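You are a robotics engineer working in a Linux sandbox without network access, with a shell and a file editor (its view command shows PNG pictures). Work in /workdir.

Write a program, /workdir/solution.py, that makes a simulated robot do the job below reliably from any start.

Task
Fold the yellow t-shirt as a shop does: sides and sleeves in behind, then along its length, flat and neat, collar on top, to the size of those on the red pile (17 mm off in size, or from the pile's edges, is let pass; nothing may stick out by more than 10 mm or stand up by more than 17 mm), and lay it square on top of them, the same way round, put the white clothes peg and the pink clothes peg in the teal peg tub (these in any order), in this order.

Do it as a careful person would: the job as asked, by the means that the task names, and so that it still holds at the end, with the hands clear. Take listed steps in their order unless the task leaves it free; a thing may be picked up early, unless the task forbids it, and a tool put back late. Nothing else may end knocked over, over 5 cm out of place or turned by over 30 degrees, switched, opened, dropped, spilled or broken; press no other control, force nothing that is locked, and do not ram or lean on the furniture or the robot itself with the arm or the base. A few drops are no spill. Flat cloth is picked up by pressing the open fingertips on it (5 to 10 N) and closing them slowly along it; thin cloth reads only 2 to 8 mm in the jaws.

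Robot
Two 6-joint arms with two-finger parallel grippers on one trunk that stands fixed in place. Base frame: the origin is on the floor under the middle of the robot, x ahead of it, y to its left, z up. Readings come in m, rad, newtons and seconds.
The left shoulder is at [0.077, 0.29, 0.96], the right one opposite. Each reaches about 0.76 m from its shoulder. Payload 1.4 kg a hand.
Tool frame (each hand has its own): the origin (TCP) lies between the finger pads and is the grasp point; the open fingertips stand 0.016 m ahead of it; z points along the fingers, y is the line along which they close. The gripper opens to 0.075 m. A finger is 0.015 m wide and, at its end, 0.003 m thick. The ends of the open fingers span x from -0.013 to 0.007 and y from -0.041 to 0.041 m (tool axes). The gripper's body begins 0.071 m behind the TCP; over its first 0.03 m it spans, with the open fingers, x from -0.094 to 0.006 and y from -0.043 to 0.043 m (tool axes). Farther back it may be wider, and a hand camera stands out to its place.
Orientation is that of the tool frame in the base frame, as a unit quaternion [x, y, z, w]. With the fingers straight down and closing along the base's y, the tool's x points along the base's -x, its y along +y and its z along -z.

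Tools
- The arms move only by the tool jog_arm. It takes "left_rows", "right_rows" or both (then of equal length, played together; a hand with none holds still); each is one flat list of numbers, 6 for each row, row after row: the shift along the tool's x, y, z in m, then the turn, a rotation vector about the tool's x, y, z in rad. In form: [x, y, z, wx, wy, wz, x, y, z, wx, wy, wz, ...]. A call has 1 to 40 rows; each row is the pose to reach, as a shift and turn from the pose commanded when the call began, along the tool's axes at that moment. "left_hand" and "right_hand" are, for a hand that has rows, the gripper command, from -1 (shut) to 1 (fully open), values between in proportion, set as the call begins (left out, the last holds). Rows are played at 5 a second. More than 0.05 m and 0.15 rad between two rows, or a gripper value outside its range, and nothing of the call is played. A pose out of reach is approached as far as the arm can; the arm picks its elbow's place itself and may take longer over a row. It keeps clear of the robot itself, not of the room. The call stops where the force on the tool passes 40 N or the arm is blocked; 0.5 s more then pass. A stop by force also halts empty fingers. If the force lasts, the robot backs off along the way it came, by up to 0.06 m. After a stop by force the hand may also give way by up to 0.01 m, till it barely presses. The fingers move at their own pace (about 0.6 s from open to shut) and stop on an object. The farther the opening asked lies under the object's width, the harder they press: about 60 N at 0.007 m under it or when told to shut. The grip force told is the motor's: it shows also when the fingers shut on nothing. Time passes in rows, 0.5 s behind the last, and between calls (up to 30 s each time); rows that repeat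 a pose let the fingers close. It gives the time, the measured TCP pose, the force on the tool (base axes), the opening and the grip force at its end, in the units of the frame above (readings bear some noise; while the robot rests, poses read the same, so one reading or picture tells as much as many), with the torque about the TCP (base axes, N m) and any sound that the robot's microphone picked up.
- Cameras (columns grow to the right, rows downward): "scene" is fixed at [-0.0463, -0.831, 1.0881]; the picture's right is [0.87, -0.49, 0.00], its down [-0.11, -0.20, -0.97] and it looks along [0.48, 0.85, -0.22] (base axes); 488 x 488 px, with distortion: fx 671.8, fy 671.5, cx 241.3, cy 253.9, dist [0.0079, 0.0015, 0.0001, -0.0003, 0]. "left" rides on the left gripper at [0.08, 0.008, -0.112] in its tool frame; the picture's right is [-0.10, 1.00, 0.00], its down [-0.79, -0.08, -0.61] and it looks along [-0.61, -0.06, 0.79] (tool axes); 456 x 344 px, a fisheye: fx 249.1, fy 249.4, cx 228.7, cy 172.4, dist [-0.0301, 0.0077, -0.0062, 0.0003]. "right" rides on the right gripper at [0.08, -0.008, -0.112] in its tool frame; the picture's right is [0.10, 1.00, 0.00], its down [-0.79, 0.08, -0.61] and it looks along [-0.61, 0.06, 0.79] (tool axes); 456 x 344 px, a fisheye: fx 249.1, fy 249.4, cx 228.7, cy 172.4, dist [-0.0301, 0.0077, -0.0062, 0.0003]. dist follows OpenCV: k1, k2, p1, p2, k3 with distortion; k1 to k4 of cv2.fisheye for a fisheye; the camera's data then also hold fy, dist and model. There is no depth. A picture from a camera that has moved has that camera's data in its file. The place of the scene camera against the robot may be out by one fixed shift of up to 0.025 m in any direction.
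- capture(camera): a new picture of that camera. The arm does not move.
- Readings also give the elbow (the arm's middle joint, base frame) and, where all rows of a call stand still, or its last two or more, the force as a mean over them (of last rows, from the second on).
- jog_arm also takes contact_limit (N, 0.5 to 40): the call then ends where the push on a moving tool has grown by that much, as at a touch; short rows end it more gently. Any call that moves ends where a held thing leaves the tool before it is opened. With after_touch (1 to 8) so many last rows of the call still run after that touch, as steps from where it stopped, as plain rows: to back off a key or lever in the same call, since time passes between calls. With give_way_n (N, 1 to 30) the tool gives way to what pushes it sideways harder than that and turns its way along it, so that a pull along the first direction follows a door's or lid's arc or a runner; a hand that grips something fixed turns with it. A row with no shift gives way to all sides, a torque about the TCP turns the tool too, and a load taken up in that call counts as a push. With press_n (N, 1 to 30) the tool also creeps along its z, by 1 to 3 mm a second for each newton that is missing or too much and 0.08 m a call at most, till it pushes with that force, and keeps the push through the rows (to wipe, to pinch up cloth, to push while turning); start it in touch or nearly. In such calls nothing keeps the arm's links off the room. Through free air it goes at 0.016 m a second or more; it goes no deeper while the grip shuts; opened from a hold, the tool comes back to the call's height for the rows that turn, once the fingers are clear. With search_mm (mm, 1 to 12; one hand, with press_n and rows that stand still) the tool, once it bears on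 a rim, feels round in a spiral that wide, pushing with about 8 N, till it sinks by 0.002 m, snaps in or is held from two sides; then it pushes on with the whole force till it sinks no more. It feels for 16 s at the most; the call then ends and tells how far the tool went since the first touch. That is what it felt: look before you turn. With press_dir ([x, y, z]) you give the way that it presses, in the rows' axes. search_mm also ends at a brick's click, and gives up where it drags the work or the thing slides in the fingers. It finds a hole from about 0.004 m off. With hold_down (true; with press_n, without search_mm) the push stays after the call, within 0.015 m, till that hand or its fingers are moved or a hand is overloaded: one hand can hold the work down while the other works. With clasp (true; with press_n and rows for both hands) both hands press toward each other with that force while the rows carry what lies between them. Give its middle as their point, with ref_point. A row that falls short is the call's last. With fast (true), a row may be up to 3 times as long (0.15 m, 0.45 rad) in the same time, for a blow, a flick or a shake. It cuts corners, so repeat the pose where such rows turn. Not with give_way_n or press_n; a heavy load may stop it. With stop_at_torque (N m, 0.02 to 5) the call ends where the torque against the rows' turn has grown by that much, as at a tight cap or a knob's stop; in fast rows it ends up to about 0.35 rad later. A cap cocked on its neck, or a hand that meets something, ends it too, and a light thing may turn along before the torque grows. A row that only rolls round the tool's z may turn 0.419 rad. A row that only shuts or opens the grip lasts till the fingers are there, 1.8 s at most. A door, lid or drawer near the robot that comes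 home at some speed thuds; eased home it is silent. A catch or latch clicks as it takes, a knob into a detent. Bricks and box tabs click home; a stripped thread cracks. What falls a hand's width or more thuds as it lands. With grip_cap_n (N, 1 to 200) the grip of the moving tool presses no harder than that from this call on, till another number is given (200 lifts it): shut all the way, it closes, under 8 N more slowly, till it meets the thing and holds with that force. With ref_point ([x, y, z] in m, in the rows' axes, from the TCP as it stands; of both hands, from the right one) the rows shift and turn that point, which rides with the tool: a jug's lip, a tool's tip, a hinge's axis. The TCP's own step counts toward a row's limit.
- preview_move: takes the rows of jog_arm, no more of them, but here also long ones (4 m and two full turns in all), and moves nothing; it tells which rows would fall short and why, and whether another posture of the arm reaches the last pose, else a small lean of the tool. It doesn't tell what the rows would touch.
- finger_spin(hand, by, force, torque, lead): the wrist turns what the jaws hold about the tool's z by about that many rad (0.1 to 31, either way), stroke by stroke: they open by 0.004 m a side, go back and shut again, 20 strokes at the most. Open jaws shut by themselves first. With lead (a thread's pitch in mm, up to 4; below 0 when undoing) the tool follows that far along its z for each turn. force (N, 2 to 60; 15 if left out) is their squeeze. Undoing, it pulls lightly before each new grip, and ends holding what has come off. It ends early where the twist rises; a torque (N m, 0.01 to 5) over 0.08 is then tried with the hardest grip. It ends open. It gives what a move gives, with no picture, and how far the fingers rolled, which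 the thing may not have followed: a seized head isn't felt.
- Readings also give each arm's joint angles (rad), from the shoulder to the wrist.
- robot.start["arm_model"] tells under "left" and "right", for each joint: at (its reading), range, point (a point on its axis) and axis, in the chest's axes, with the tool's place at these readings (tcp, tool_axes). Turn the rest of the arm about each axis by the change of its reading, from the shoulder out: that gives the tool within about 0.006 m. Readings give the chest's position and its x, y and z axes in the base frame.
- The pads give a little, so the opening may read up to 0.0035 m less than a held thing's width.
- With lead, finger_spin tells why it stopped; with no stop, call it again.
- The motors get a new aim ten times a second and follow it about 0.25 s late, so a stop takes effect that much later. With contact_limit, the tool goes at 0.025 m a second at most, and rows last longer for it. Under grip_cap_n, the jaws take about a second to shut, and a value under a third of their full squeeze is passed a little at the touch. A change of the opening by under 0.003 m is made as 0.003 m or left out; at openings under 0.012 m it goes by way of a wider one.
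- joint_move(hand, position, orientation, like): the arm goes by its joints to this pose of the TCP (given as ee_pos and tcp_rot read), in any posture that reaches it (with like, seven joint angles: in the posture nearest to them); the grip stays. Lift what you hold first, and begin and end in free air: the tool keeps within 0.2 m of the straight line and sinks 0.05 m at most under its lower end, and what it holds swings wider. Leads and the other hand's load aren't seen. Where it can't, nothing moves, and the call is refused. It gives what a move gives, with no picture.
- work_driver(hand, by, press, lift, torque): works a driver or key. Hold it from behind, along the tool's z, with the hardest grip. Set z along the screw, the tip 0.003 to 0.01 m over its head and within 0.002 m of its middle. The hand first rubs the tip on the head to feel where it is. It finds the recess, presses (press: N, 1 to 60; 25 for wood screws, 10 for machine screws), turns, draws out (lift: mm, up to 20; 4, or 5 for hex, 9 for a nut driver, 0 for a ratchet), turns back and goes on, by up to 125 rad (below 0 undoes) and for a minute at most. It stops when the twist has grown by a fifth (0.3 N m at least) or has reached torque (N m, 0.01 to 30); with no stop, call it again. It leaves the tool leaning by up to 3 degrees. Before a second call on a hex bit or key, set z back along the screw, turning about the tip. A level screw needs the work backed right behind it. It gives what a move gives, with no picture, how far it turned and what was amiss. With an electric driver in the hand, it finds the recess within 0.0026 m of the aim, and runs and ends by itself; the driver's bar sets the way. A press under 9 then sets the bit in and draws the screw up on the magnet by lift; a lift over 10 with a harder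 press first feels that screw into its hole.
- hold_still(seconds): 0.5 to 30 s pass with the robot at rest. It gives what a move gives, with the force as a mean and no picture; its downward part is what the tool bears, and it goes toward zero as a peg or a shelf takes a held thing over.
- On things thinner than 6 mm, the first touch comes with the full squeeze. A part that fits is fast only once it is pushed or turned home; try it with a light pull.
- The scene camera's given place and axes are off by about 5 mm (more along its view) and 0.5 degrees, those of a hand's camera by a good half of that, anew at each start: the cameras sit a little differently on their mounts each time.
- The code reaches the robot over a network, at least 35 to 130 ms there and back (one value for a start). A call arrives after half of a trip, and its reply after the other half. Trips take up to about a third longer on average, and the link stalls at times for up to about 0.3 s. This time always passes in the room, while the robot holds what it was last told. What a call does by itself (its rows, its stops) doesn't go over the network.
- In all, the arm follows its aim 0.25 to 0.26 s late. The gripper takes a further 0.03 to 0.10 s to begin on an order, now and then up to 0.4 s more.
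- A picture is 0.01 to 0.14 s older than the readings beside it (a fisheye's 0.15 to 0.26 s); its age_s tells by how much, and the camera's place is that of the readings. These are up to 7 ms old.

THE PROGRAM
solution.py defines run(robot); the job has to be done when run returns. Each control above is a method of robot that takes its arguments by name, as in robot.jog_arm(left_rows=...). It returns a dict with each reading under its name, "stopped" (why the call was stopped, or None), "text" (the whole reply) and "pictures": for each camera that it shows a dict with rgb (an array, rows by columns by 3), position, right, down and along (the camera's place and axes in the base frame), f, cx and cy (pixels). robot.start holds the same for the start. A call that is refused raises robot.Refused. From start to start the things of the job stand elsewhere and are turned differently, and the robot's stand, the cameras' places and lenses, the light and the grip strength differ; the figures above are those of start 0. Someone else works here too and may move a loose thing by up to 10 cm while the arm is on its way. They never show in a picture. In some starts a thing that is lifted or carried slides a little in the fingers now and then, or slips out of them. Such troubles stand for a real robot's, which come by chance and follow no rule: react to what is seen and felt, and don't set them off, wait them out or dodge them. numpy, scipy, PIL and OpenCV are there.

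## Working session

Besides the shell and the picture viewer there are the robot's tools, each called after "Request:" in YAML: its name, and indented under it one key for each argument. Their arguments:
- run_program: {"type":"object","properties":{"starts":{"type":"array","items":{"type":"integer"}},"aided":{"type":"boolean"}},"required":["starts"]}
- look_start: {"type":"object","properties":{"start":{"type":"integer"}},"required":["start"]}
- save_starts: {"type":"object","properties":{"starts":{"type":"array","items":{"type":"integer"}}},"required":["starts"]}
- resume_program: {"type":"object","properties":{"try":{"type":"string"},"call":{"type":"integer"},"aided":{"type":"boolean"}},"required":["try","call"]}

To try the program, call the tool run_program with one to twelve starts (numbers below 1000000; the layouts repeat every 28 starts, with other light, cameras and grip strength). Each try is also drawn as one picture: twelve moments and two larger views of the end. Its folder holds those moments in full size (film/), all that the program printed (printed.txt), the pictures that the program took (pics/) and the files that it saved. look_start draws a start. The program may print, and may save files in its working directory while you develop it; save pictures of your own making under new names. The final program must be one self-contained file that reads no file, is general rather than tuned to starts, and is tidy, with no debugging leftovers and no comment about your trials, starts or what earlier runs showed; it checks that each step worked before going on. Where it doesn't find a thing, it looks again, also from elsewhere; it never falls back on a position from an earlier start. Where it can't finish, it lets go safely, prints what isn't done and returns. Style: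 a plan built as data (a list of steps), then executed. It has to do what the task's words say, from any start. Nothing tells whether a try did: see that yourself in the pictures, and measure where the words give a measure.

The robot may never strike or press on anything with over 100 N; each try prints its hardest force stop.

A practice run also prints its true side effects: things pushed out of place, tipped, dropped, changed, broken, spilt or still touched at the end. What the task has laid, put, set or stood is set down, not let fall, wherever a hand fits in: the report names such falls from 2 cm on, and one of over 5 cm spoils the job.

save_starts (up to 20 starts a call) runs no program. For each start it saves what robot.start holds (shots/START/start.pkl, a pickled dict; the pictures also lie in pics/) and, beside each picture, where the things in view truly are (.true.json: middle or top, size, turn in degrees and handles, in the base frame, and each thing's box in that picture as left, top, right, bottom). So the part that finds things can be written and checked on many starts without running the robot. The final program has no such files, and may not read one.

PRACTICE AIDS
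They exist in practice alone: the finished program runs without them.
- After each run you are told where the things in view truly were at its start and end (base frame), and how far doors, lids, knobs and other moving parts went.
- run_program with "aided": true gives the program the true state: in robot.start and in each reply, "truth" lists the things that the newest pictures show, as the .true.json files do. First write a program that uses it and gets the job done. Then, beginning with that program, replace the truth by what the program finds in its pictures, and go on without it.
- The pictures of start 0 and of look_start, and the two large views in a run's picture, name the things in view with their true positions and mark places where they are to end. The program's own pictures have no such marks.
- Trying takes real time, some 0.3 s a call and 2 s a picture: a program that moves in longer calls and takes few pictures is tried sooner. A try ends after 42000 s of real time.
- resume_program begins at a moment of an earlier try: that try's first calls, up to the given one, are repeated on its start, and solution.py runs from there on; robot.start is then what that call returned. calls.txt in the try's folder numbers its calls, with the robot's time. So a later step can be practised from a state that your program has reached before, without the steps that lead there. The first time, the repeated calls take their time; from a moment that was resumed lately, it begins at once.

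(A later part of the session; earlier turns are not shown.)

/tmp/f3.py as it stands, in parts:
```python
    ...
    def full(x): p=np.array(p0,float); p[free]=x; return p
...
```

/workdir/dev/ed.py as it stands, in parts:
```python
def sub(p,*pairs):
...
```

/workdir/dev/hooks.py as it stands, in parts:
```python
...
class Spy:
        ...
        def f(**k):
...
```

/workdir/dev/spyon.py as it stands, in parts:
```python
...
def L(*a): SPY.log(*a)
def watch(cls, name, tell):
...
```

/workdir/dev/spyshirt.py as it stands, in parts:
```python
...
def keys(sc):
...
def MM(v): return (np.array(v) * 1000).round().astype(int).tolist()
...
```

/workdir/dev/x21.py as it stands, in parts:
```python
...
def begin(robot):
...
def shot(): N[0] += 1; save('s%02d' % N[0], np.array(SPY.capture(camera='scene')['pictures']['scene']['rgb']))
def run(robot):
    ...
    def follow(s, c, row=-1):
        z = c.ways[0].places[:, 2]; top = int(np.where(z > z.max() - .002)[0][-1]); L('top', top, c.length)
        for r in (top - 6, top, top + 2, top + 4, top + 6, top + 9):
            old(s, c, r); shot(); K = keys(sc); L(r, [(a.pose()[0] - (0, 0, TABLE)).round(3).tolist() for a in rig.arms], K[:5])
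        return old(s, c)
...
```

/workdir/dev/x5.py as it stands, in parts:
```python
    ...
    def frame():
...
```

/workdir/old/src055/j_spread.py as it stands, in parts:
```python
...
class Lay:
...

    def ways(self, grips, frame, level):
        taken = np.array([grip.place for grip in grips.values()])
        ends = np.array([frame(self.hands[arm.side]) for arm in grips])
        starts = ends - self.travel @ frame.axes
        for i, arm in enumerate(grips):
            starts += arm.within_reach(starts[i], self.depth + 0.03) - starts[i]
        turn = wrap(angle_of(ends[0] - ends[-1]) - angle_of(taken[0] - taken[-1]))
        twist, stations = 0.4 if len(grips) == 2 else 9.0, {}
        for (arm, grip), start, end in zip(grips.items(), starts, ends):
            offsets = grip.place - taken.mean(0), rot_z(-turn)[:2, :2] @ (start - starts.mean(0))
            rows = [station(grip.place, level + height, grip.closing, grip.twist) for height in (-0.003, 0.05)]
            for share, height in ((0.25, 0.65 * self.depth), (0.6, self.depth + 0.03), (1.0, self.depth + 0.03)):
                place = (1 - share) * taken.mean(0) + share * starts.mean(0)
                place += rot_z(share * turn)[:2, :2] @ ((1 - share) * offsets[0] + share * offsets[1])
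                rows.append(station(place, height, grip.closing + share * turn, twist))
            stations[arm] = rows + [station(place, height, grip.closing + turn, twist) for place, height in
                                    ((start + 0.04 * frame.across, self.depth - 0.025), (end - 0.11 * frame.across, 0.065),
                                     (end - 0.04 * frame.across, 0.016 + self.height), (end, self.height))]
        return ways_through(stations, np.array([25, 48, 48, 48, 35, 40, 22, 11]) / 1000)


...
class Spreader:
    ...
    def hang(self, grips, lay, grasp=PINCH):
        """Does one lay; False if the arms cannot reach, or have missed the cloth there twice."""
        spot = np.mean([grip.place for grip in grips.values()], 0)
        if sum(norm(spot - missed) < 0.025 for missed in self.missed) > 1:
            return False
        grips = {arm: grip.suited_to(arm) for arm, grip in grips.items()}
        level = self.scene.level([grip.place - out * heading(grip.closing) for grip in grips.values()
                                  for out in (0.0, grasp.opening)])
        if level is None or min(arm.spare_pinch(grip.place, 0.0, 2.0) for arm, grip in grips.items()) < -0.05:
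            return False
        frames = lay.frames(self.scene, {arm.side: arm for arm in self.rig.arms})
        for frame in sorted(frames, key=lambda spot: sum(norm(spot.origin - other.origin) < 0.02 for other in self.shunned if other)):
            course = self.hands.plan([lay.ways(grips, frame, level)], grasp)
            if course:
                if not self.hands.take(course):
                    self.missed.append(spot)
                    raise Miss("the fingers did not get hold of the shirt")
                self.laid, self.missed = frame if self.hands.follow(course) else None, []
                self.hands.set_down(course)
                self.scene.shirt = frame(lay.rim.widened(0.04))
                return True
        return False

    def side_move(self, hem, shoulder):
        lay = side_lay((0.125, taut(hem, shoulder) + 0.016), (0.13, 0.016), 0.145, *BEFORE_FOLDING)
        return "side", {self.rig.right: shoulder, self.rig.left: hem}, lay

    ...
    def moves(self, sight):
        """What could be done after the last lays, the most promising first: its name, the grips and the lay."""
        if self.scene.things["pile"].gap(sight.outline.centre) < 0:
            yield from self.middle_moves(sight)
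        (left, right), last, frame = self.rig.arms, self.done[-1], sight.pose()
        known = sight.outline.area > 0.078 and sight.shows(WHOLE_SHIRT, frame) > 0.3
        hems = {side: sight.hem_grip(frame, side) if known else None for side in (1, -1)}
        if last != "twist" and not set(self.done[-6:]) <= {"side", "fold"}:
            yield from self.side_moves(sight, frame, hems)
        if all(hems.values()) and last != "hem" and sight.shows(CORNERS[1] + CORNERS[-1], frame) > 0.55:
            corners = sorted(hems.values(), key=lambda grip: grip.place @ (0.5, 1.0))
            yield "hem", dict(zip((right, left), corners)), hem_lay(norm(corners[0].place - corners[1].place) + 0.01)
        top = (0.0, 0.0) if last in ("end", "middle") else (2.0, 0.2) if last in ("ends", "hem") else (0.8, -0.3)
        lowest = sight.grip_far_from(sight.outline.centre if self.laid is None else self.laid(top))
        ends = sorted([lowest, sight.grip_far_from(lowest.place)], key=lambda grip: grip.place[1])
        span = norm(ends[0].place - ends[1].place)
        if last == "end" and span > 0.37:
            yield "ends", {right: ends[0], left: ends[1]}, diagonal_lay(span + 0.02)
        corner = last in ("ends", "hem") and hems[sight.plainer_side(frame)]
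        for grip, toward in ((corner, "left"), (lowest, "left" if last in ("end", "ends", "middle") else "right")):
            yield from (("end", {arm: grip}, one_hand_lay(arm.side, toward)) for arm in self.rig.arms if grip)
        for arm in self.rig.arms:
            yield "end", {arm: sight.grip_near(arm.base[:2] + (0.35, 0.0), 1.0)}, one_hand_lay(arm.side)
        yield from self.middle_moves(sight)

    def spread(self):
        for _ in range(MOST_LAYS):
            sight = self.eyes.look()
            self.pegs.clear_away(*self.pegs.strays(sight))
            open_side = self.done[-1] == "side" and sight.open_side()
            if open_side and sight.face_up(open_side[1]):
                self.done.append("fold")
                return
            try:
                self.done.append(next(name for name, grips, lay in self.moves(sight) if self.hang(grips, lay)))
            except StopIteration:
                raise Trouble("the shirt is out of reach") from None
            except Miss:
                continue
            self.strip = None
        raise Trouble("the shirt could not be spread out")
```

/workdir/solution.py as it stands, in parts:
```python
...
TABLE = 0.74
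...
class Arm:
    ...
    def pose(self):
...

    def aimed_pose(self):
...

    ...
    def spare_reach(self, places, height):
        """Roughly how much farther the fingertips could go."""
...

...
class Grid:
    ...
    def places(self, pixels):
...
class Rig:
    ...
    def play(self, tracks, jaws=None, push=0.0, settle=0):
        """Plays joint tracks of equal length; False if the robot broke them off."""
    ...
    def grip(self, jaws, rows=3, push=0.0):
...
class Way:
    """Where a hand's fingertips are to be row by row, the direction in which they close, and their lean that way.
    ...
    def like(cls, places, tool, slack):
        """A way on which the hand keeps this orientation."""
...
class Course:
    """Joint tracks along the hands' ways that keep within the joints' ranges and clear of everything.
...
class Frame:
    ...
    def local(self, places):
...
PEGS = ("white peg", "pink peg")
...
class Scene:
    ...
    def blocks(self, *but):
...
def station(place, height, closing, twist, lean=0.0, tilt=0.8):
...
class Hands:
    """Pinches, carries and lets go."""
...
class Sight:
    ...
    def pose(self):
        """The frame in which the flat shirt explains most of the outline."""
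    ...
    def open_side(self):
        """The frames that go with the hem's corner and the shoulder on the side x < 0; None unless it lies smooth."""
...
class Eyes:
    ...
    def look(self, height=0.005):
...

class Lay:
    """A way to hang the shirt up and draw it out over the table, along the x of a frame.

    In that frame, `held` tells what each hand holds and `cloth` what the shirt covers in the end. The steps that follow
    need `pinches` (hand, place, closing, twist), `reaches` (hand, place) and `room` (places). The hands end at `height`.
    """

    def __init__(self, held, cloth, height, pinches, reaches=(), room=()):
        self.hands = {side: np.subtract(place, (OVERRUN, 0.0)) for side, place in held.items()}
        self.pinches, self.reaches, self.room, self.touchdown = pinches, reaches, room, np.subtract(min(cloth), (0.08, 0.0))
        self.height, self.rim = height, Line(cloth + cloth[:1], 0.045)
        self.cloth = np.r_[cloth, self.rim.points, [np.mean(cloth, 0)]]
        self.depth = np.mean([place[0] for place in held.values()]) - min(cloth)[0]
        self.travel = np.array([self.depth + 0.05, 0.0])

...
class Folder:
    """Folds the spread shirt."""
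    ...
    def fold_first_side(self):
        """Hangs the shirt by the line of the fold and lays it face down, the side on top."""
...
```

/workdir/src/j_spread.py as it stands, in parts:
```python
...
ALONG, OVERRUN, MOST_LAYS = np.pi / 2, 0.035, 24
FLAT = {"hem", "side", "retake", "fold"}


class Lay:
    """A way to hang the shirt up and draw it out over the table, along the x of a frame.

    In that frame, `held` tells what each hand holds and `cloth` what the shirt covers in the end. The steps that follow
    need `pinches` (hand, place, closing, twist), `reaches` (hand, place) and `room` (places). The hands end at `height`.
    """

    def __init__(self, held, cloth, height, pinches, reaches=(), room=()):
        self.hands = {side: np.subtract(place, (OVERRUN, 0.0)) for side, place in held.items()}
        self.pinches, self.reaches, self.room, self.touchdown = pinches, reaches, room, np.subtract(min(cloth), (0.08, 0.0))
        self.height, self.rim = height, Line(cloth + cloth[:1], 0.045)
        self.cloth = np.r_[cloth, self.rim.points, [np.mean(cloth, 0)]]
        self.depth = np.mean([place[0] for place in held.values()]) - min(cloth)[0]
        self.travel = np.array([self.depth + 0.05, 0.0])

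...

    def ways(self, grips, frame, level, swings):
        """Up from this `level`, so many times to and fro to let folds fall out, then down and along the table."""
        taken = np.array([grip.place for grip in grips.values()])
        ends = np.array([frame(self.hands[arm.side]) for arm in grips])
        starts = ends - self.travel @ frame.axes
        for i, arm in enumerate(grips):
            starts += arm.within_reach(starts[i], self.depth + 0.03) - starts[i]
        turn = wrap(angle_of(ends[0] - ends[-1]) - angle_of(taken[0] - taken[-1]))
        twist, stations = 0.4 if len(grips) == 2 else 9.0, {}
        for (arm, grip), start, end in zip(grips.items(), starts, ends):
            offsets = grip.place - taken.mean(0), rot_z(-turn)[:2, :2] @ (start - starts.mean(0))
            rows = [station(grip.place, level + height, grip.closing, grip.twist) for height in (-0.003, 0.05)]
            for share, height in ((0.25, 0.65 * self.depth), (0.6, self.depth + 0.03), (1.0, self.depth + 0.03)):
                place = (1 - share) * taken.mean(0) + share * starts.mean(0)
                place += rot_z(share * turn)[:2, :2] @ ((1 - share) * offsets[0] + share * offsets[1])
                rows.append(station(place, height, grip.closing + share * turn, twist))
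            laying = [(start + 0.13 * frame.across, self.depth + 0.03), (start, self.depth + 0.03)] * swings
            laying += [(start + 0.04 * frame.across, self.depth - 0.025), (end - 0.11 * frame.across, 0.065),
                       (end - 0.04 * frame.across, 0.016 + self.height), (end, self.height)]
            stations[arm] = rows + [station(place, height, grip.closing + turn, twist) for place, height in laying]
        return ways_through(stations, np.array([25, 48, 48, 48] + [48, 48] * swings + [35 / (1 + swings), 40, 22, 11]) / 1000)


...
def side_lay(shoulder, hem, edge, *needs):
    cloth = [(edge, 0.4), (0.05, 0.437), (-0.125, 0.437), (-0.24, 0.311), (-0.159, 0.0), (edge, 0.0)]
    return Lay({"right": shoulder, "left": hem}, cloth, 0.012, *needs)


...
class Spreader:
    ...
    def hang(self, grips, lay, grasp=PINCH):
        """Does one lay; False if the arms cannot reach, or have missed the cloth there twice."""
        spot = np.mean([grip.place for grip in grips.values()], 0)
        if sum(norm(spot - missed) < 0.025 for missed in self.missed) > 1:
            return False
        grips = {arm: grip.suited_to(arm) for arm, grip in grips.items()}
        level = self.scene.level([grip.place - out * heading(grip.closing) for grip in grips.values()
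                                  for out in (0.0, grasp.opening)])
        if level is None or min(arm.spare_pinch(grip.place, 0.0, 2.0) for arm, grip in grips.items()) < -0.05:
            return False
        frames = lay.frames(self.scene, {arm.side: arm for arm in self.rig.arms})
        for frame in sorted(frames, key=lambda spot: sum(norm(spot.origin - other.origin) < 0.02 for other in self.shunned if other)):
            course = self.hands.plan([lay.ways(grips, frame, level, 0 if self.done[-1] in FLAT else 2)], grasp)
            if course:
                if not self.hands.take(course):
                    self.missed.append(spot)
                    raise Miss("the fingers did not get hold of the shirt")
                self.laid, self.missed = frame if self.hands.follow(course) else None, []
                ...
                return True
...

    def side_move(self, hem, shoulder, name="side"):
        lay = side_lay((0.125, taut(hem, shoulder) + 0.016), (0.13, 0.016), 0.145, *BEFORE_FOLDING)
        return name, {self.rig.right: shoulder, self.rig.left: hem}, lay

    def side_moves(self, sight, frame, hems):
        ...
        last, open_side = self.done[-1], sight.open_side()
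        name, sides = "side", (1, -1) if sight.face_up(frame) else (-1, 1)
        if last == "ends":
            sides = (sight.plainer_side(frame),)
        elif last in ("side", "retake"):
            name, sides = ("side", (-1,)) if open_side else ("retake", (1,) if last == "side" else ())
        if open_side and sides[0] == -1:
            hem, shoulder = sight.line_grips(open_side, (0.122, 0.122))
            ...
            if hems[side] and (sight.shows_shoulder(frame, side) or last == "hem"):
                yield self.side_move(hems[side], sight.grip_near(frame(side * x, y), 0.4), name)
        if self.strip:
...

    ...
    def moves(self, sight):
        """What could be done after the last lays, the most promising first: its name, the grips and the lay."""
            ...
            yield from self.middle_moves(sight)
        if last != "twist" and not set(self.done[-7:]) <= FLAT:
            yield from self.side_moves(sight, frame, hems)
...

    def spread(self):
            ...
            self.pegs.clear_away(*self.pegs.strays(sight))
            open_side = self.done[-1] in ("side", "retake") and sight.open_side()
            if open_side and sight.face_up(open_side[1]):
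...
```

```bash
cd /workdir; cat runs/057_start320/log.txt | cut -c1-260; cat > dev/shots.py <<'E'
import cv2,glob,sys,numpy as np
r=glob.glob('/workdir/runs/'+sys.argv[1]+'*')[0]; N=int(sys.argv[2]); c=int(sys.argv[3])
ims=[cv2.resize(cv2.imread(f)[60:360,60:360],(N,N),interpolation=cv2.INTER_CUBIC) for f in sorted(glob.glob(r+'/s[0-9]*.png'))]+[cv2.resize(cv2.imread(f),(N,N)) for f in sorted(glob.glob(r+'/look*.png'))]
while len(ims)%c: ims.append(0*ims[0])
cv2.imwrite('/workdir/pics/tmp.png',np.vstack([np.hstack(ims[i:i+c]) for i in range(0,len(ims),c)]))
E
python3 dev/shots.py 057 380 4
```

```text
[9|275|c12] look 1  0.127 [0.527, 0.307] h36
[9|275|c12]   pose [0.409, 0.469] 3.8  [0.0, 0.64, 0.45, 0.64]
[9|275|c12]  try end [0.325, 0.381]
[12|275|c12]   lay [0.588, 0.55] 1.12
[15|280|c13]   course l 56 39 1.1 
[36|287|c18]   pinch True [1.9] [[-7.0, -0.0, 1.0]]
[36|287|c18] top 30 56
[50|290|c19]   follow True [1.9] [[-256.0, -303.0, 426.0]]
[51|290|c20] 24 [[0.325, 0.233, 0.441], [0.237, -0.446, 0.36]] [[0.305, 0.232, 0.435], [0.2, 0.234, 0.179], [0.348, 0.357, 0.001], [0.248, 0.23, 0.108], [0.357, 0.164, 0.019]]
[63|292|c21]   follow True [1.9] [[-252.0, -519.0, 537.0]]
[64|292|c22] 30 [[0.329, 0.017, 0.552], [0.237, -0.446, 0.36]] [[0.313, 0.015, 0.544], [0.302, 0.042, 0.263], [0.328, 0.015, 0.065], [0.27, -0.022, 0.215], [0.319, -0.066, 0.131]]
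[73|293|c23]   follow True [1.9] [[-234.0, -484.0, 479.0]]
[74|293|c24] 32 [[0.347, 0.053, 0.494], [0.237, -0.446, 0.36]] [[0.33, 0.05, 0.487], [0.334, 0.112, 0.21], [0.366, 0.104, 0.01], [0.295, 0.057, 0.156], [0.343, 0.023, 0.068]]
[80|294|c25]   follow True [1.9] [[-211.0, -436.0, 428.0]]
[81|294|c26] 34 [[0.37, 0.101, 0.443], [0.237, -0.446, 0.36]] [[0.353, 0.099, 0.436], [0.387, 0.149, 0.158], [0.327, 0.103, 0.008], [0.306, 0.114, 0.107], [0.34, 0.052, 0.025]]
[91|295|c27]   follow True [1.9] [[-188.0, -384.0, 372.0]]
[92|295|c28] 36 [[0.393, 0.152, 0.387], [0.237, -0.446, 0.36]] [[0.377, 0.149, 0.381], [0.399, 0.206, 0.103], [0.329, 0.106, 0.003], [0.318, 0.142, 0.052], [0.339, 0.048, 0.012]]
[101|296|c29]   follow True [1.9] [[-153.0, -311.0, 289.0]]
[102|296|c30] 39 [[0.428, 0.225, 0.304], [0.237, -0.446, 0.36]] [[0.41, 0.222, 0.298], [0.421, 0.25, 0.016], [0.328, 0.106, 0.003], [0.317, 0.147, 0.001], [0.339, 0.049, 0.013]]
[144|300|c31]   follow True [1.9] [[-3.0, -4.0, -0.0]]
[144|300|c31]   open from [1.9]
[165|310|c39] look 2 end 0.054 [0.479, 0.309] h50
```

View /workdir/pics/tmp.png

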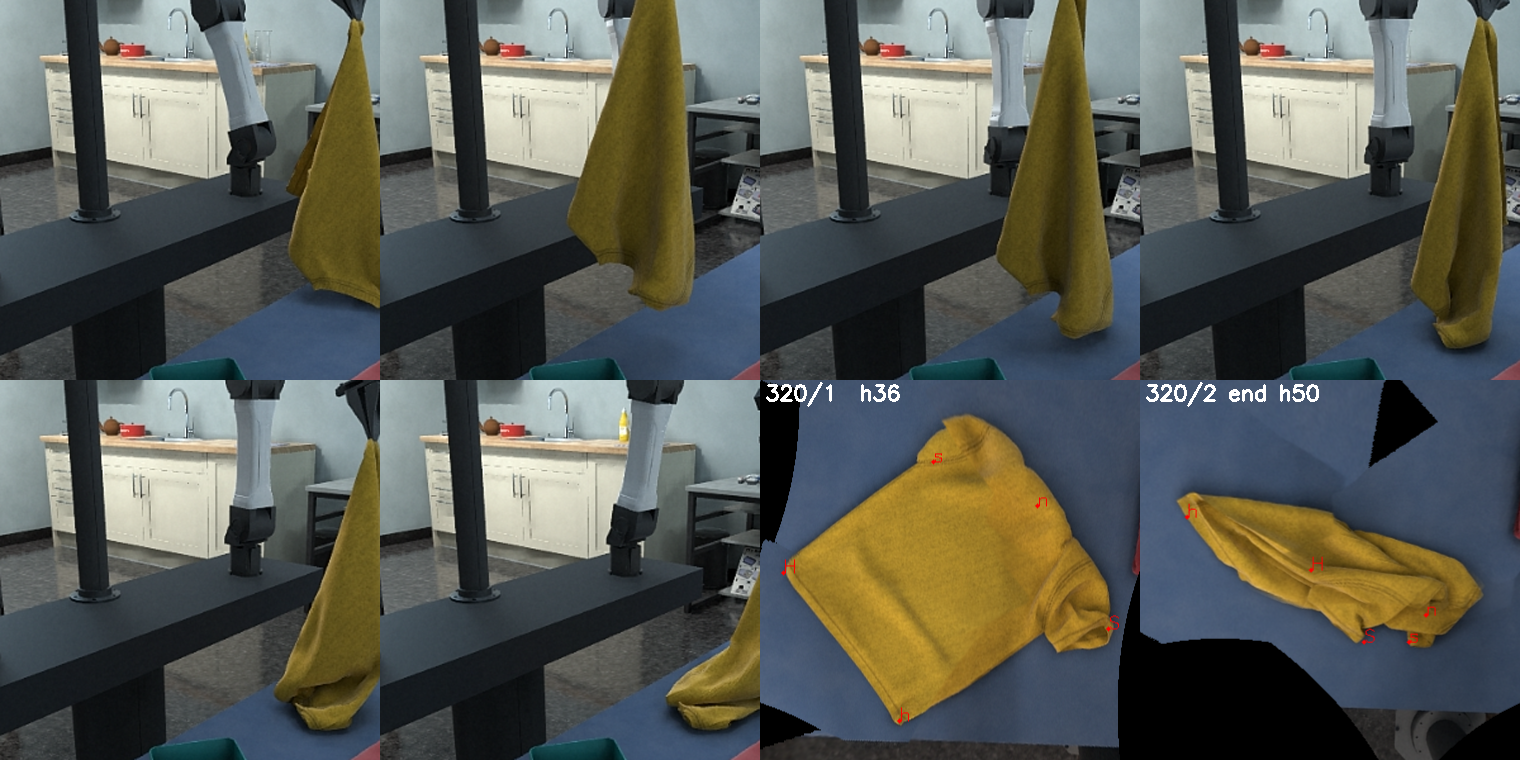

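```bash
cd /workdir && python3 - <<'E'
s=open('dev/x21.py').read()
s=s.replace("['hem']","[None, 'hem']").replace("for r in (top - 6, top, top + 2, top + 4, top + 6, top + 9):","for r in (top,) * 9 + (top + 3,):").replace("old(s, c, r); shot();","old(s, c, r); shot(); time.sleep(.12);").replace("L(r, [(a.pose()[0] - (0, 0, TABLE)).round(3).tolist() for a in rig.arms], K[:5])","L(r, MM(K[:5]))")
open('dev/x21.py','w').write(s)
E
sed -i 's/\[60:360,60:360\]/[60:360,188:488]/' dev/shots.py; cat src/[a-y]_*.py dev/hooks.py dev/spyon.py dev/spyshirt.py dev/x21.py > solution.py
```

```text
(no output)
```

Request:
resume_program:
  try: "056_start320"
  call: 188
  aided: true

```text
start 320: the program ran to its end; ended at 310 s after 40 calls; force stops 0; side effects: none; picture: runs/058_start320/film.png
truly, at the start (base frame, m): yellow t-shirt middle [0.492, 0.261, 0.766], its own corners (two of the hem, then the upper outer ends) [[0.511, 0.261, 0.741], [0.46, 0.304, 0.741], [0.427, 0.33, 0.745], [0.579, 0.215, 0.741]], the middle of its top edge [0.453, 0.369, 0.741], 24% lying open; white clothes peg middle [0.396, 0.067, 0.748], turned 21.0 degrees; teal peg tub top [0.37, -0.201, 0.744], turned -126.0 degrees; pink clothes peg middle [0.365, -0.018, 0.748], turned -23.0 degrees; teal peg tub middle [0.37, -0.201, 0.76], turned -126.0 degrees
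truly, at the end (base frame, m): yellow t-shirt middle [0.501, 0.294, 0.746], its own corners (two of the hem, then the upper outer ends) [[0.421, 0.545, 0.742], [0.663, 0.442, 0.742], [0.71, 0.146, 0.75], [0.328, 0.213, 0.741]], the middle of its top edge [0.453, 0.115, 0.742], 87% lying open; white clothes peg middle [0.581, -0.216, 0.748], turned 32.0 degrees; teal peg tub top [0.37, -0.201, 0.744], turned -126.0 degrees; pink clothes peg middle [0.48, -0.224, 0.748], turned -107.0 degrees; folded red t-shirt middle [0.626, -0.048, 0.771], turned -96.0 degrees; folded red t-shirt middle [0.624, -0.05, 0.75], turned -99.0 degrees
```

```bash
cd /workdir; grep -v follow runs/058_start320/log.txt | cut -c1-260; python3 dev/shots.py 058 300 6
```

```text
[8|275|c12] look 1  0.126 [0.526, 0.307] h36
[8|275|c12]   pose [0.41, 0.469] 3.79  [0.0, 0.65, 0.43, 0.64]
[9|275|c12]  try side [0.678, 0.224] [0.529, 0.527]
[9|275|c12]  try side [0.678, 0.224] [0.525, 0.518]
[9|275|c12]  try side [0.717, 0.256] [0.529, 0.527]
[9|275|c12]  try side [0.521, 0.116] [0.325, 0.381]
[10|275|c12]   lay [0.525, 0.525] 2.88
[13|280|c13]   course rl 49 181 2.0 
[48|287|c18]   pinch True [3.2, 1.9] [[1.0, -12.0, -2.0], [-7.0, 2.0, 1.0]]
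[48|287|c18] top 29 49
[74|290|c20] 29 [[792, 406, 385], [788, 373, 140], [767, 93, 43], [665, 101, 314], [680, 34, 279]]
[75|290|c21] 29 [[792, 406, 385], [778, 375, 140], [774, 84, 44], [667, 100, 314], [682, 35, 279]]
[77|290|c22] 29 [[793, 406, 386], [749, 385, 144], [755, 91, 41], [666, 101, 315], [684, 29, 279]]
[78|290|c23] 29 [[793, 407, 387], [737, 390, 147], [734, 98, 40], [667, 101, 314], [680, 29, 281]]
[80|290|c24] 29 [[793, 406, 387], [754, 384, 144], [734, 99, 40], [666, 101, 315], [673, 34, 282]]
[81|290|c25] 29 [[793, 406, 387], [770, 378, 142], [749, 95, 41], [667, 101, 314], [677, 34, 281]]
[83|290|c26] 29 [[793, 406, 387], [768, 381, 142], [765, 90, 43], [666, 101, 315], [683, 32, 279]]
[84|290|c27] 29 [[793, 406, 387], [762, 382, 143], [768, 88, 43], [667, 101, 314], [684, 31, 279]]
[86|290|c28] 29 [[793, 406, 387], [758, 383, 143], [754, 92, 41], [666, 101, 315], [681, 31, 280]]
[95|293|c30] 32 [[727, 429, 299], [674, 415, 57], [743, 95, 7], [584, 128, 237], [624, 43, 185]]
[121|297|c31]   open from [2.9, 1.7]
[139|310|c40] look 2 side 0.128 [0.508, 0.286] h27
```

View /workdir/pics/tmp.png

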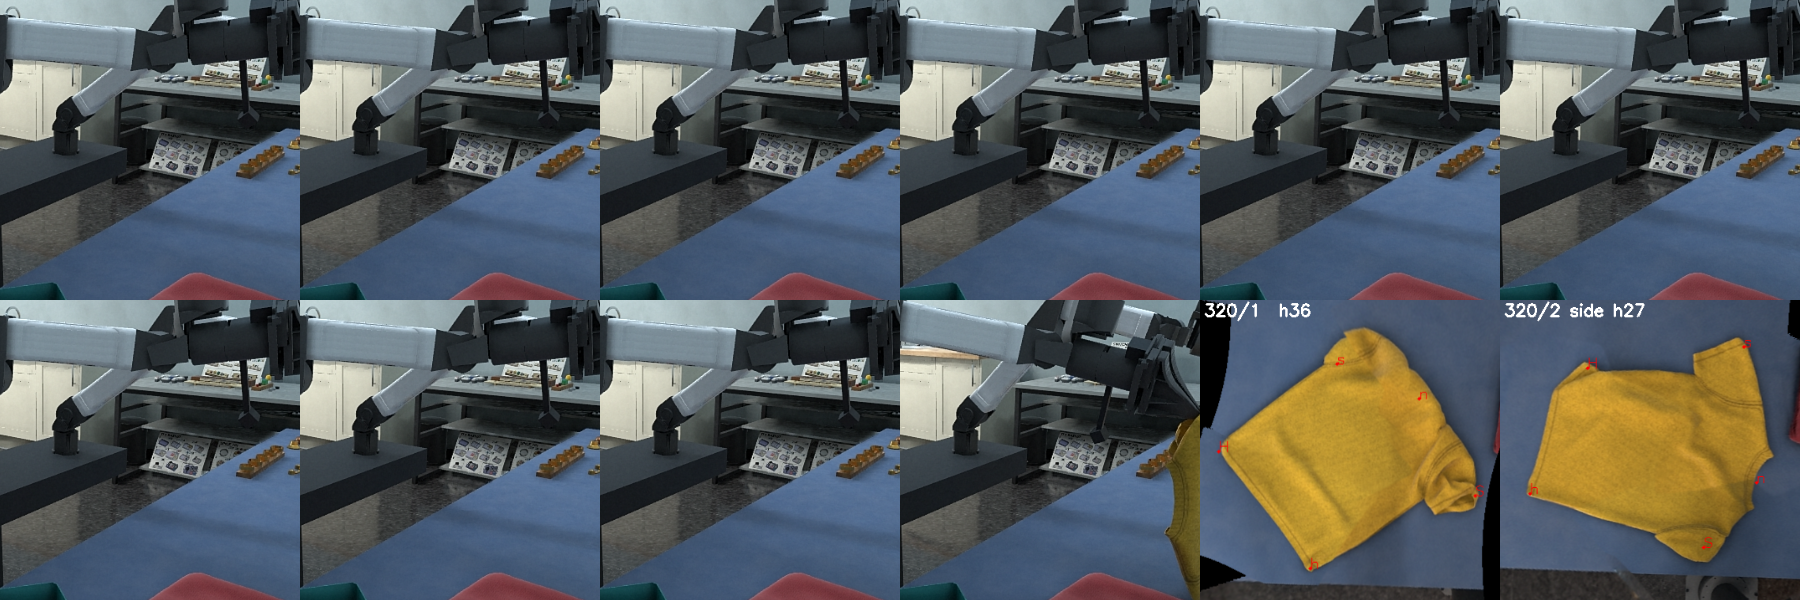

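```bash
cd /workdir && cat dev/ed.py && python3 - <<'E'
exec(open('dev/ed.py').read())
sub('src/j','FLAT = {"hem", "side", "retake", "fold"}\n','',
'''    def ways(self, grips, frame, level, swings):
        """Up from this `level`, so many times to and fro to let folds fall out, then down and along the table."""''',
'''    def ways(self, grips, frame, level):
        """Up from this `level`, then down and along the table."""''',
('            laying = [(start + 0.13','            stations[arm] = rows + [station(place, height, grip.closing + turn'),
'''            lag = (arm.side == "left") * np.array([-self.lag, 1.3 * self.lag**2]) @ frame.axes
            laying = [(start + 0.04 * frame.across + 0.35 * lag, self.depth - 0.025),
                      (start + 0.12 * frame.across + lag, self.depth - 0.11), (end - 0.11 * frame.across, 0.065),
                      (end - 0.04 * frame.across, 0.016 + self.height), (end, self.height)]
''',
'np.array([25, 48, 48, 48] + [48, 48] * swings + [35 / (1 + swings), 40, 22, 11])','np.array([25, 48, 48, 48, 35, 40, 40, 22, 11])',
'lay.ways(grips, frame, level, 0 if self.done[-1] in FLAT else 2)','lay.ways(grips, frame, level)',
'def __init__(self, held, cloth, height, pinches, reaches=(), room=()):','def __init__(self, held, cloth, height, pinches, reaches=(), room=(), lag=0.0):',
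'self.height, self.rim = height, Line','self.height, self.lag, self.rim = height, lag, Line',
'''The hands end at `height`.
''','''The hands end at `height`.
    Where less cloth hangs under the left hand, it stays behind by `lag` till that touches the table.
''',
'cloth, 0.012, *needs)','cloth, 0.012, *needs, lag=0.085)',
'def side_move(self, hem, shoulder, name="side"):','def side_move(self, hem, shoulder):','return name, {self.rig.right: shoulder','return "side", {self.rig.right: shoulder',
'name, sides = "side", (1, -1) if','sides = (1, -1) if',
'''        elif last in ("side", "retake"):
            name, sides = ("side", (-1,)) if open_side else ("retake", (1,) if last == "side" else ())
''','''        elif last == "side":
            sides = (-1,) if open_side else ()
''',
', 0.4), name)',', 0.4))','not set(self.done[-7:]) <= FLAT','not set(self.done[-6:]) <= {"side", "fold"}','self.done[-1] in ("side", "retake") and','self.done[-1] == "side" and')
E
sed -n 52,80p src/j_spread.py
cat > dev/x22.py <<'E'
def run(robot):
    rig, sc, hands, eyes, sp = begin(robot)
    try:
        sp.done = [None, 'hem']
        for k in range(4):
            sight = eyes.look()
            sp.done.append(next(n for n, g, l in sp.moves(sight) if sp.hang(g, l)))
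            if sp.done[-1] != 'side': break
        else:
            Folder(rig, sc, hands, eyes, sp).fold_first_side()
    except Exception: L(traceback.format_exc()[-700:])
E
cat src/[a-y]_*.py dev/hooks.py dev/spyon.py dev/spyshirt.py dev/x21.py dev/x22.py > solution.py
```

```text
def sub(p,*pairs):
    import glob
    p=glob.glob('/workdir/'+p+'*')[0]; s=open(p).read()
    for a,b in zip(pairs[::2],pairs[1::2]):
        if isinstance(a,tuple): i=s.index(a[0]); j=s.index(a[1],i) if a[1] else len(s); s=s[:i]+b+s[j:]
        else:
            assert a in s,(p,a); s=s.replace(a,b)
    open(p,'w').write(s)
            yield frame

    def ways(self, grips, frame, level):
        """Up from this `level`, then down and along the table."""
        taken = np.array([grip.place for grip in grips.values()])
        ends = np.array([frame(self.hands[arm.side]) for arm in grips])
        starts = ends - self.travel @ frame.axes
        for i, arm in enumerate(grips):
            starts += arm.within_reach(starts[i], self.depth + 0.03) - starts[i]
        turn = wrap(angle_of(ends[0] - ends[-1]) - angle_of(taken[0] - taken[-1]))
        twist, stations = 0.4 if len(grips) == 2 else 9.0, {}
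        for (arm, grip), start, end in zip(grips.items(), starts, ends):
            offsets = grip.place - taken.mean(0), rot_z(-turn)[:2, :2] @ (start - starts.mean(0))
            rows = [station(grip.place, level + height, grip.closing, grip.twist) for height in (-0.003, 0.05)]
            for share, height in ((0.25, 0.65 * self.depth), (0.6, self.depth + 0.03), (1.0, self.depth + 0.03)):
                place = (1 - share) * taken.mean(0) + share * starts.mean(0)
                place += rot_z(share * turn)[:2, :2] @ ((1 - share) * offsets[0] + share * offsets[1])
                rows.append(station(place, height, grip.closing + share * turn, twist))
            lag = (arm.side == "left") * np.array([-self.lag, 1.3 * self.lag**2]) @ frame.axes
            laying = [(start + 0.04 * frame.across + 0.35 * lag, self.depth - 0.025),
                      (start + 0.12 * frame.across + lag, self.depth - 0.11), (end - 0.11 * frame.across, 0.065),
                      (end - 0.04 * frame.across, 0.016 + self.height), (end, self.height)]
            stations[arm] = rows + [station(place, height, grip.closing + turn, twist) for place, height in laying]
        return ways_through(stations, np.array([25, 48, 48, 48, 35, 40, 40, 22, 11]) / 1000)


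def one_hand_lay(side, toward="right"):
    cloth = [(0.0, 0.0), (-0.15, 0.04), (-0.3, 0.08), (-0.45, 0.08), (-0.51, 0.0), (-0.45, -0.08), (-0.3, -0.08),
             (-0.15, -0.04)]
```

Request:
resume_program:
  try: "056_start320"
  call: 188
  aided: true

```text
start 320: the program ran to its end; ended at 332 s after 38 calls; force stops 0; side effects: none; picture: runs/059_start320/film.png
truly, at the start (base frame, m): yellow t-shirt middle [0.492, 0.261, 0.766], its own corners (two of the hem, then the upper outer ends) [[0.511, 0.261, 0.741], [0.46, 0.304, 0.741], [0.427, 0.33, 0.745], [0.579, 0.215, 0.741]], the middle of its top edge [0.453, 0.369, 0.741], 24% lying open; white clothes peg middle [0.396, 0.067, 0.748], turned 21.0 degrees; teal peg tub top [0.37, -0.201, 0.744], turned -126.0 degrees; pink clothes peg middle [0.365, -0.018, 0.748], turned -23.0 degrees; teal peg tub middle [0.37, -0.201, 0.76], turned -126.0 degrees
truly, at the end (base frame, m): yellow t-shirt middle [0.431, 0.224, 0.756], its own corners (two of the hem, then the upper outer ends) [[0.499, 0.411, 0.742], [0.547, 0.246, 0.742], [0.346, 0.0, 0.754], [0.569, 0.342, 0.741]], the middle of its top edge [0.405, 0.187, 0.742], 37% lying open; white clothes peg middle [0.581, -0.216, 0.748], turned 32.0 degrees; teal peg tub top [0.37, -0.201, 0.744], turned -126.0 degrees; pink clothes peg middle [0.48, -0.224, 0.748], turned -107.0 degrees; teal peg tub middle [0.37, -0.201, 0.76], turned -126.0 degrees; folded red t-shirt middle [0.626, -0.048, 0.771], turned -96.0 degrees; folded red t-shirt middle [0.624, -0.05, 0.75], turned -99.0 degrees
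```

```bash
cd /workdir; grep -v follow runs/059_start320/log.txt | tail -12 | cut -c1-260; python3 dev/shots.py 059 300 6
```

```text
[11|275|c12]   lay [0.525, 0.525] 2.88
[14|280|c13]   course rl 50 186 1.9 
[50|286|c18]   pinch True [2.9, 1.9] [[1.0, -13.0, -1.0], [-8.0, 3.0, 1.0]]
[126|294|c19]   open from [2.7, 1.9]
[145|307|c28] look 2 side 0.127 [0.511, 0.289] h25
[146|307|c28]   pose [0.573, 0.503] 2.88  [0.68, 0.6, 0.46, 0.61]
[146|307|c28]  try hem [0.434, 0.512] [0.618, 0.462]
[146|307|c28]  try end [0.695, 0.153]
[148|307|c28]   lay [0.325, -0.012] 4.24
[151|312|c29]   course l 56 97 1.3 
[179|319|c34]   pinch True [2.7] [[7.0, 1.0, 3.0]]
[246|329|c36]   open from [2.1]
```

View /workdir/pics/tmp.png

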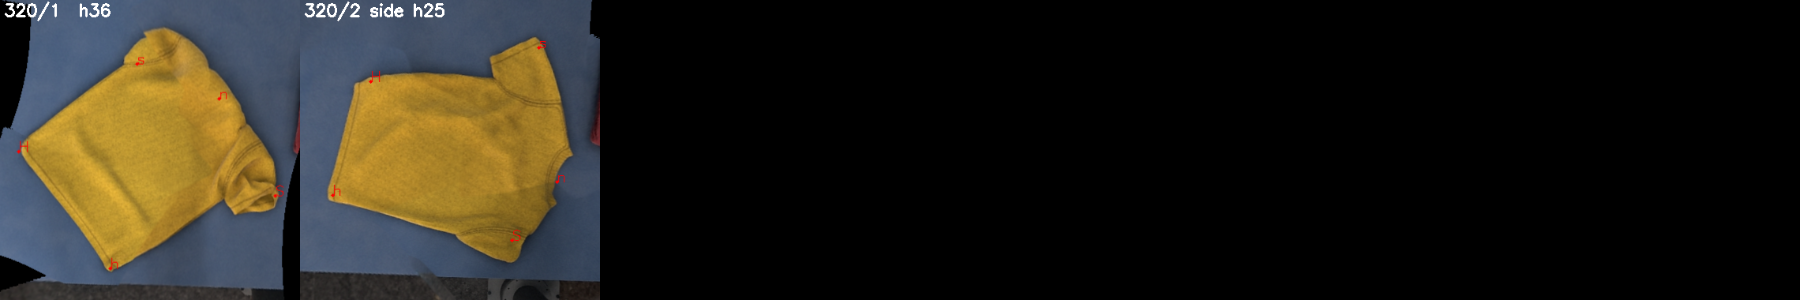

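```bash
cd /workdir && python3 - <<'E'
exec(open('dev/ed.py').read())
sub('src/j',('            lag = (arm.side','            stations[arm] = rows + [station(place, height, grip.closing + turn'),
'''            midway = start + 0.14 * frame.across
            lag = np.clip(arm.spare_reach(midway, self.depth - 0.13) - 0.015, 0, self.lag * (arm.side == "left"))
            laying = [(start + 0.04 * frame.across + (-0.3 * lag, 0.1 * lag**2) @ frame.axes, self.depth - 0.025),
                      (midway + (-lag, 1.3 * lag**2) @ frame.axes, self.depth - 0.13), (end - 0.11 * frame.across, 0.065),
                      (end - 0.04 * frame.across, 0.016 + self.height), (end, self.height)]
''','lag=0.085','lag=0.15')
E
cat src/[a-y]_*.py dev/hooks.py dev/spyon.py dev/spyshirt.py dev/x21.py dev/x22.py > solution.py
```

```text
(no output)
```

Request:
resume_program:
  try: "056_start320"
  call: 188
  aided: true

```text
start 320: the program ran to its end; ended at 364 s after 54 calls; force stops 0; side effects: none; picture: runs/060_start320/film.png
truly, at the start (base frame, m): yellow t-shirt middle [0.492, 0.261, 0.766], its own corners (two of the hem, then the upper outer ends) [[0.511, 0.261, 0.741], [0.46, 0.304, 0.741], [0.427, 0.33, 0.745], [0.579, 0.215, 0.741]], the middle of its top edge [0.453, 0.369, 0.741], 24% lying open; white clothes peg middle [0.396, 0.067, 0.748], turned 21.0 degrees; teal peg tub top [0.37, -0.201, 0.744], turned -126.0 degrees; pink clothes peg middle [0.365, -0.018, 0.748], turned -23.0 degrees; teal peg tub middle [0.37, -0.201, 0.76], turned -126.0 degrees
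truly, at the end (base frame, m): yellow t-shirt middle [0.432, 0.212, 0.758], its own corners (two of the hem, then the upper outer ends) [[0.523, 0.236, 0.759], [0.489, 0.39, 0.746], [0.521, 0.297, 0.741], [0.339, 0.006, 0.753]], the middle of its top edge [0.4, 0.198, 0.742], 34% lying open; white clothes peg middle [0.581, -0.216, 0.748], turned 32.0 degrees; teal peg tub top [0.37, -0.201, 0.744], turned -126.0 degrees; pink clothes peg middle [0.48, -0.224, 0.748], turned -107.0 degrees; teal peg tub middle [0.37, -0.201, 0.76], turned -126.0 degrees; folded red t-shirt middle [0.626, -0.048, 0.771], turned -96.0 degrees; folded red t-shirt middle [0.624, -0.05, 0.75], turned -99.0 degrees
```

```bash
cd /workdir; grep -v follow runs/060_start320/log.txt | grep "course\|strip\|Trace\|Troub" | cut -c1-260; python3 dev/shots.py 060 300 6
```

```text
[14|280|c13]   course rl 52 201 2.1 
[133|312|c29]   course rl 47 241 2.5 
[234|344|c45]   course l 56 68 0.9 
```

View /workdir/pics/tmp.png

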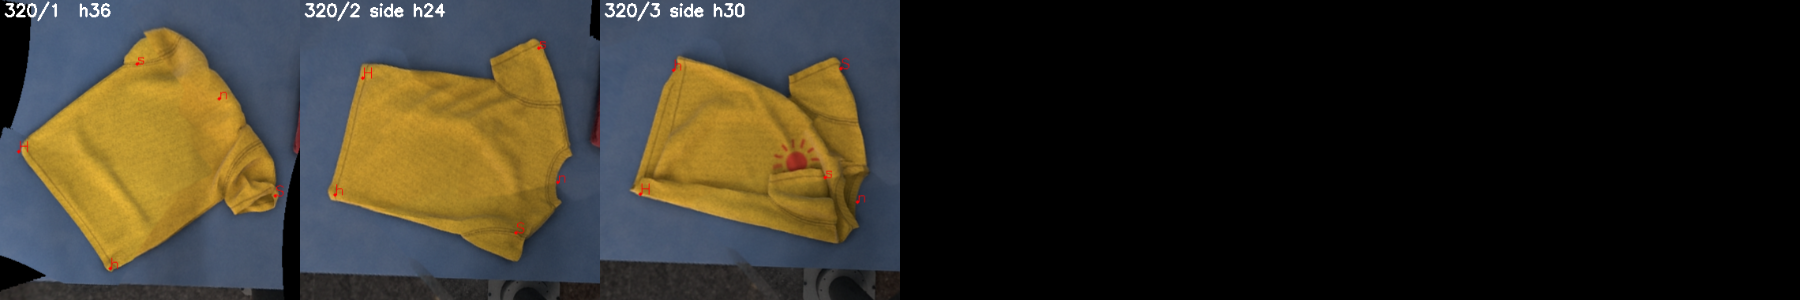

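```bash
cd /workdir && python3 - <<'E'
exec(open('dev/ed.py').read())
sub('src/j',('            midway = start','            stations[arm] = rows + [station(place, height, grip.closing + turn'),
'''            behind, inward = (lag, 0.0) if arm.side == "left" else (0.0, 1.3 * lag**2)
            laying = [(start + (0.04 - 0.3 * behind, -0.1 * inward) @ frame.axes, self.depth - 0.025),
                      (start + (0.14 - behind, -inward - self.drift) @ frame.axes, self.depth - 0.13),
                      (end - 0.11 * frame.across, 0.065), (end - 0.04 * frame.across, 0.016 + self.height), (end, self.height)]
''','''        twist, stations = 0.4 if''','''        lag = max(np.clip(arm.spare_reach(start + 0.14 * frame.across, self.depth - 0.13) - 0.015, 0, self.lag * (arm.side == "left"))
                  for arm, start in zip(grips, starts))
        twist, stations = 0.4 if''','self.travel = np.array([self.depth + 0.05, 0.0])','self.drift = DRIFT_ * bool(lag)\n        self.travel = np.array([self.depth + 0.05, -0.6 * self.drift])','class Lay:','DRIFT_ = 0.04\nclass Lay:')
sub('dev/x22',"if sp.done[-1] != 'side': break","if sp.done[-1] != 'side' or not eyes.look().open_side(): break")
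E
cat src/[a-y]_*.py dev/hooks.py dev/spyon.py dev/spyshirt.py dev/x21.py dev/x22.py > solution.py
```

```text
(no output)
```

Request:
resume_program:
  try: "056_start320"
  call: 188
  aided: true

```text
start 320: the program ran to its end; ended at 339 s after 44 calls; force stops 0; side effects: none; picture: runs/061_start320/film.png
truly, at the start (base frame, m): yellow t-shirt middle [0.492, 0.261, 0.766], its own corners (two of the hem, then the upper outer ends) [[0.511, 0.261, 0.741], [0.46, 0.304, 0.741], [0.427, 0.33, 0.745], [0.579, 0.215, 0.741]], the middle of its top edge [0.453, 0.369, 0.741], 24% lying open; white clothes peg middle [0.396, 0.067, 0.748], turned 21.0 degrees; teal peg tub top [0.37, -0.201, 0.744], turned -126.0 degrees; pink clothes peg middle [0.365, -0.018, 0.748], turned -23.0 degrees; teal peg tub middle [0.37, -0.201, 0.76], turned -126.0 degrees
truly, at the end (base frame, m): yellow t-shirt middle [0.476, 0.318, 0.746], its own corners (two of the hem, then the upper outer ends) [[0.655, 0.489, 0.742], [0.437, 0.556, 0.746], [0.457, 0.216, 0.752], [0.646, 0.167, 0.745]], the middle of its top edge [0.389, 0.142, 0.742], 78% lying open; white clothes peg middle [0.581, -0.216, 0.748], turned 32.0 degrees; teal peg tub top [0.37, -0.201, 0.744], turned -126.0 degrees; pink clothes peg middle [0.48, -0.224, 0.748], turned -107.0 degrees; folded red t-shirt middle [0.626, -0.048, 0.771], turned -96.0 degrees; folded red t-shirt middle [0.624, -0.05, 0.75], turned -99.0 degrees; teal peg tub middle [0.37, -0.201, 0.76], turned -126.0 degrees
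```

```bash
cd /workdir; grep -v follow runs/061_start320/log.txt | grep "course\|strip\|Trace\|Troub\| lay" | cut -c1-260; python3 dev/shots.py 061 300 6
```

```text
[10|275|c12]   lay [0.525, 0.525] 2.88
[13|279|c13]   course rl 52 215 1.9 
[118|308|c28]   lay [0.525, 0.525] 2.88
[122|312|c29]   course rl 47 251 2.3 
```

View /workdir/pics/tmp.png

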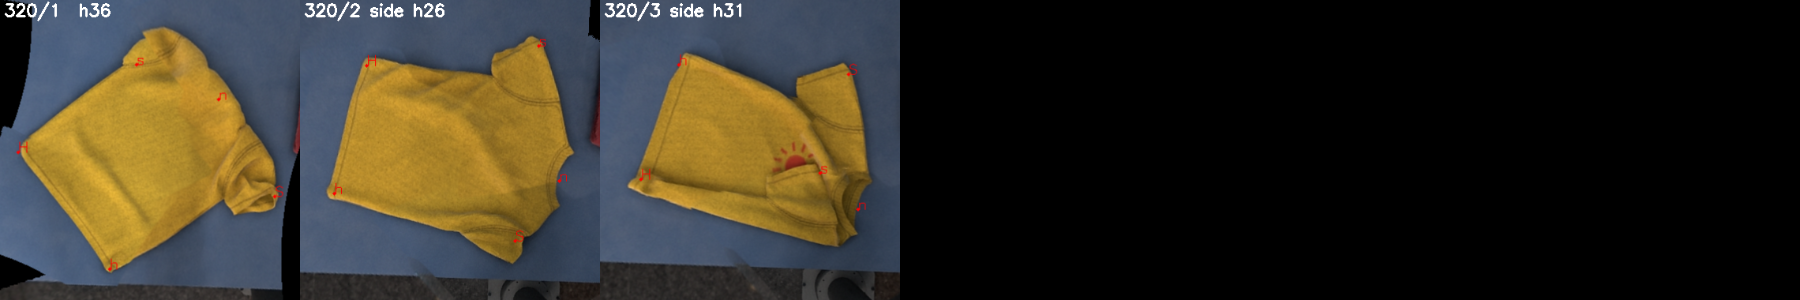

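```bash
cd /workdir && grep -n "look 2" runs/061_start320/log.txt; sed -n '214,218p' runs/061_start320/calls.txt; wc -l runs/061_start320/calls.txt; cat > dev/x23.py <<'E'
def run(robot):
    rig, sc, hands, eyes, sp = begin(robot)
    old = Hands.follow; F = []
    watch(Lay, 'ways', lambda s, r, g, f, *a: F.append(f))
    def tell(t):
        shot(); K = keys(sc); f = F[-1]; P = np.r_[[a.pose()[0] - (0, 0, TABLE) for a in rig.arms], K[:5]]
        L('T', t, *['%s%s' % (n, MM(np.r_[f.local(p[:2]), p[2]])) for n, p in zip('LRhHsSn', P)])
    def follow(s, c, row=-1):
        z = c.ways[0].places[:, 2]; top = int(np.where(z > z.max() - .002)[0][-1]); L('top', top, c.length)
        old(s, c, top); time.sleep(1.5); tell('apex'); f = F[-1]
        P = {a: a.aimed_pose() for a in rig.arms}
        for name, dl, dr in (('near', (.2, 0, 0), (.2, 0, 0)), ('taut', (.2, -.025, 0), (.2, 0, 0)), ('tauter', (.2, -.045, 0), (.2, 0, 0)), ('back', (.2, 0, 0), (.2, 0, 0)), ('lefthigh', (.2, .02, .13), (.2, 0, 0)), ('back', (.2, 0, 0), (.2, 0, 0)),
                             ('turn', (.02, .15, 0), (.34, 0, 0)), ('apex', (0, 0, 0), (0, 0, 0))):
            ways = {a: Way.like(np.linspace(a.aimed_pose()[0], P[a][0] + np.r_[np.array(d[:2]) @ f.axes, d[2]], 9), P[a][1], np.full(9, .002)) for a, d in zip(rig.arms, (dl, dr))}
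            rig.play(Course(ways, sc.blocks(*PEGS)).tracks); time.sleep(1); tell(name)
        return old(s, c)
    Hands.follow = follow
    try:
        sp.done = [None, 'hem', 'side']; sight = eyes.look()
        next(n for n, g, l in sp.moves(sight) if sp.hang(g, l)); eyes.look(); tell('end')
    except Exception: L(traceback.format_exc()[-700:])
E
cat src/[a-y]_*.py dev/hooks.py dev/spyon.py dev/spyshirt.py dev/x21.py dev/x23.py > solution.py
```

```text
12:[116|308|c28] look 2 side 0.13 [0.517, 0.291] h26
214 304.6 s capture
215 307.5 s jog_arm
216 307.6 s capture
217 312.3 s jog_arm
218 312.9 s preview_move
232 runs/061_start320/calls.txt
```

Request:
resume_program:
  try: "061_start320"
  call: 216
  aided: true

```text
start 320: the program ran to its end; ended at 380 s after 46 calls; force stops 0; side effects: none; picture: runs/062_start320/film.png
truly, at the start (base frame, m): yellow t-shirt middle [0.492, 0.261, 0.766], its own corners (two of the hem, then the upper outer ends) [[0.511, 0.261, 0.741], [0.46, 0.304, 0.741], [0.427, 0.33, 0.745], [0.579, 0.215, 0.741]], the middle of its top edge [0.453, 0.369, 0.741], 24% lying open; white clothes peg middle [0.396, 0.067, 0.748], turned 21.0 degrees; teal peg tub top [0.37, -0.201, 0.744], turned -126.0 degrees; pink clothes peg middle [0.365, -0.018, 0.748], turned -23.0 degrees; teal peg tub middle [0.37, -0.201, 0.76], turned -126.0 degrees
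truly, at the end (base frame, m): yellow t-shirt middle [0.477, 0.318, 0.745], its own corners (two of the hem, then the upper outer ends) [[0.656, 0.495, 0.742], [0.417, 0.556, 0.749], [0.462, 0.222, 0.75], [0.638, 0.164, 0.741]], the middle of its top edge [0.392, 0.14, 0.742], 78% lying open; white clothes peg middle [0.581, -0.216, 0.748], turned 32.0 degrees; teal peg tub top [0.37, -0.201, 0.744], turned -126.0 degrees; pink clothes peg middle [0.48, -0.224, 0.748], turned -107.0 degrees; folded red t-shirt middle [0.626, -0.048, 0.771], turned -96.0 degrees; folded red t-shirt middle [0.624, -0.05, 0.75], turned -99.0 degrees
```

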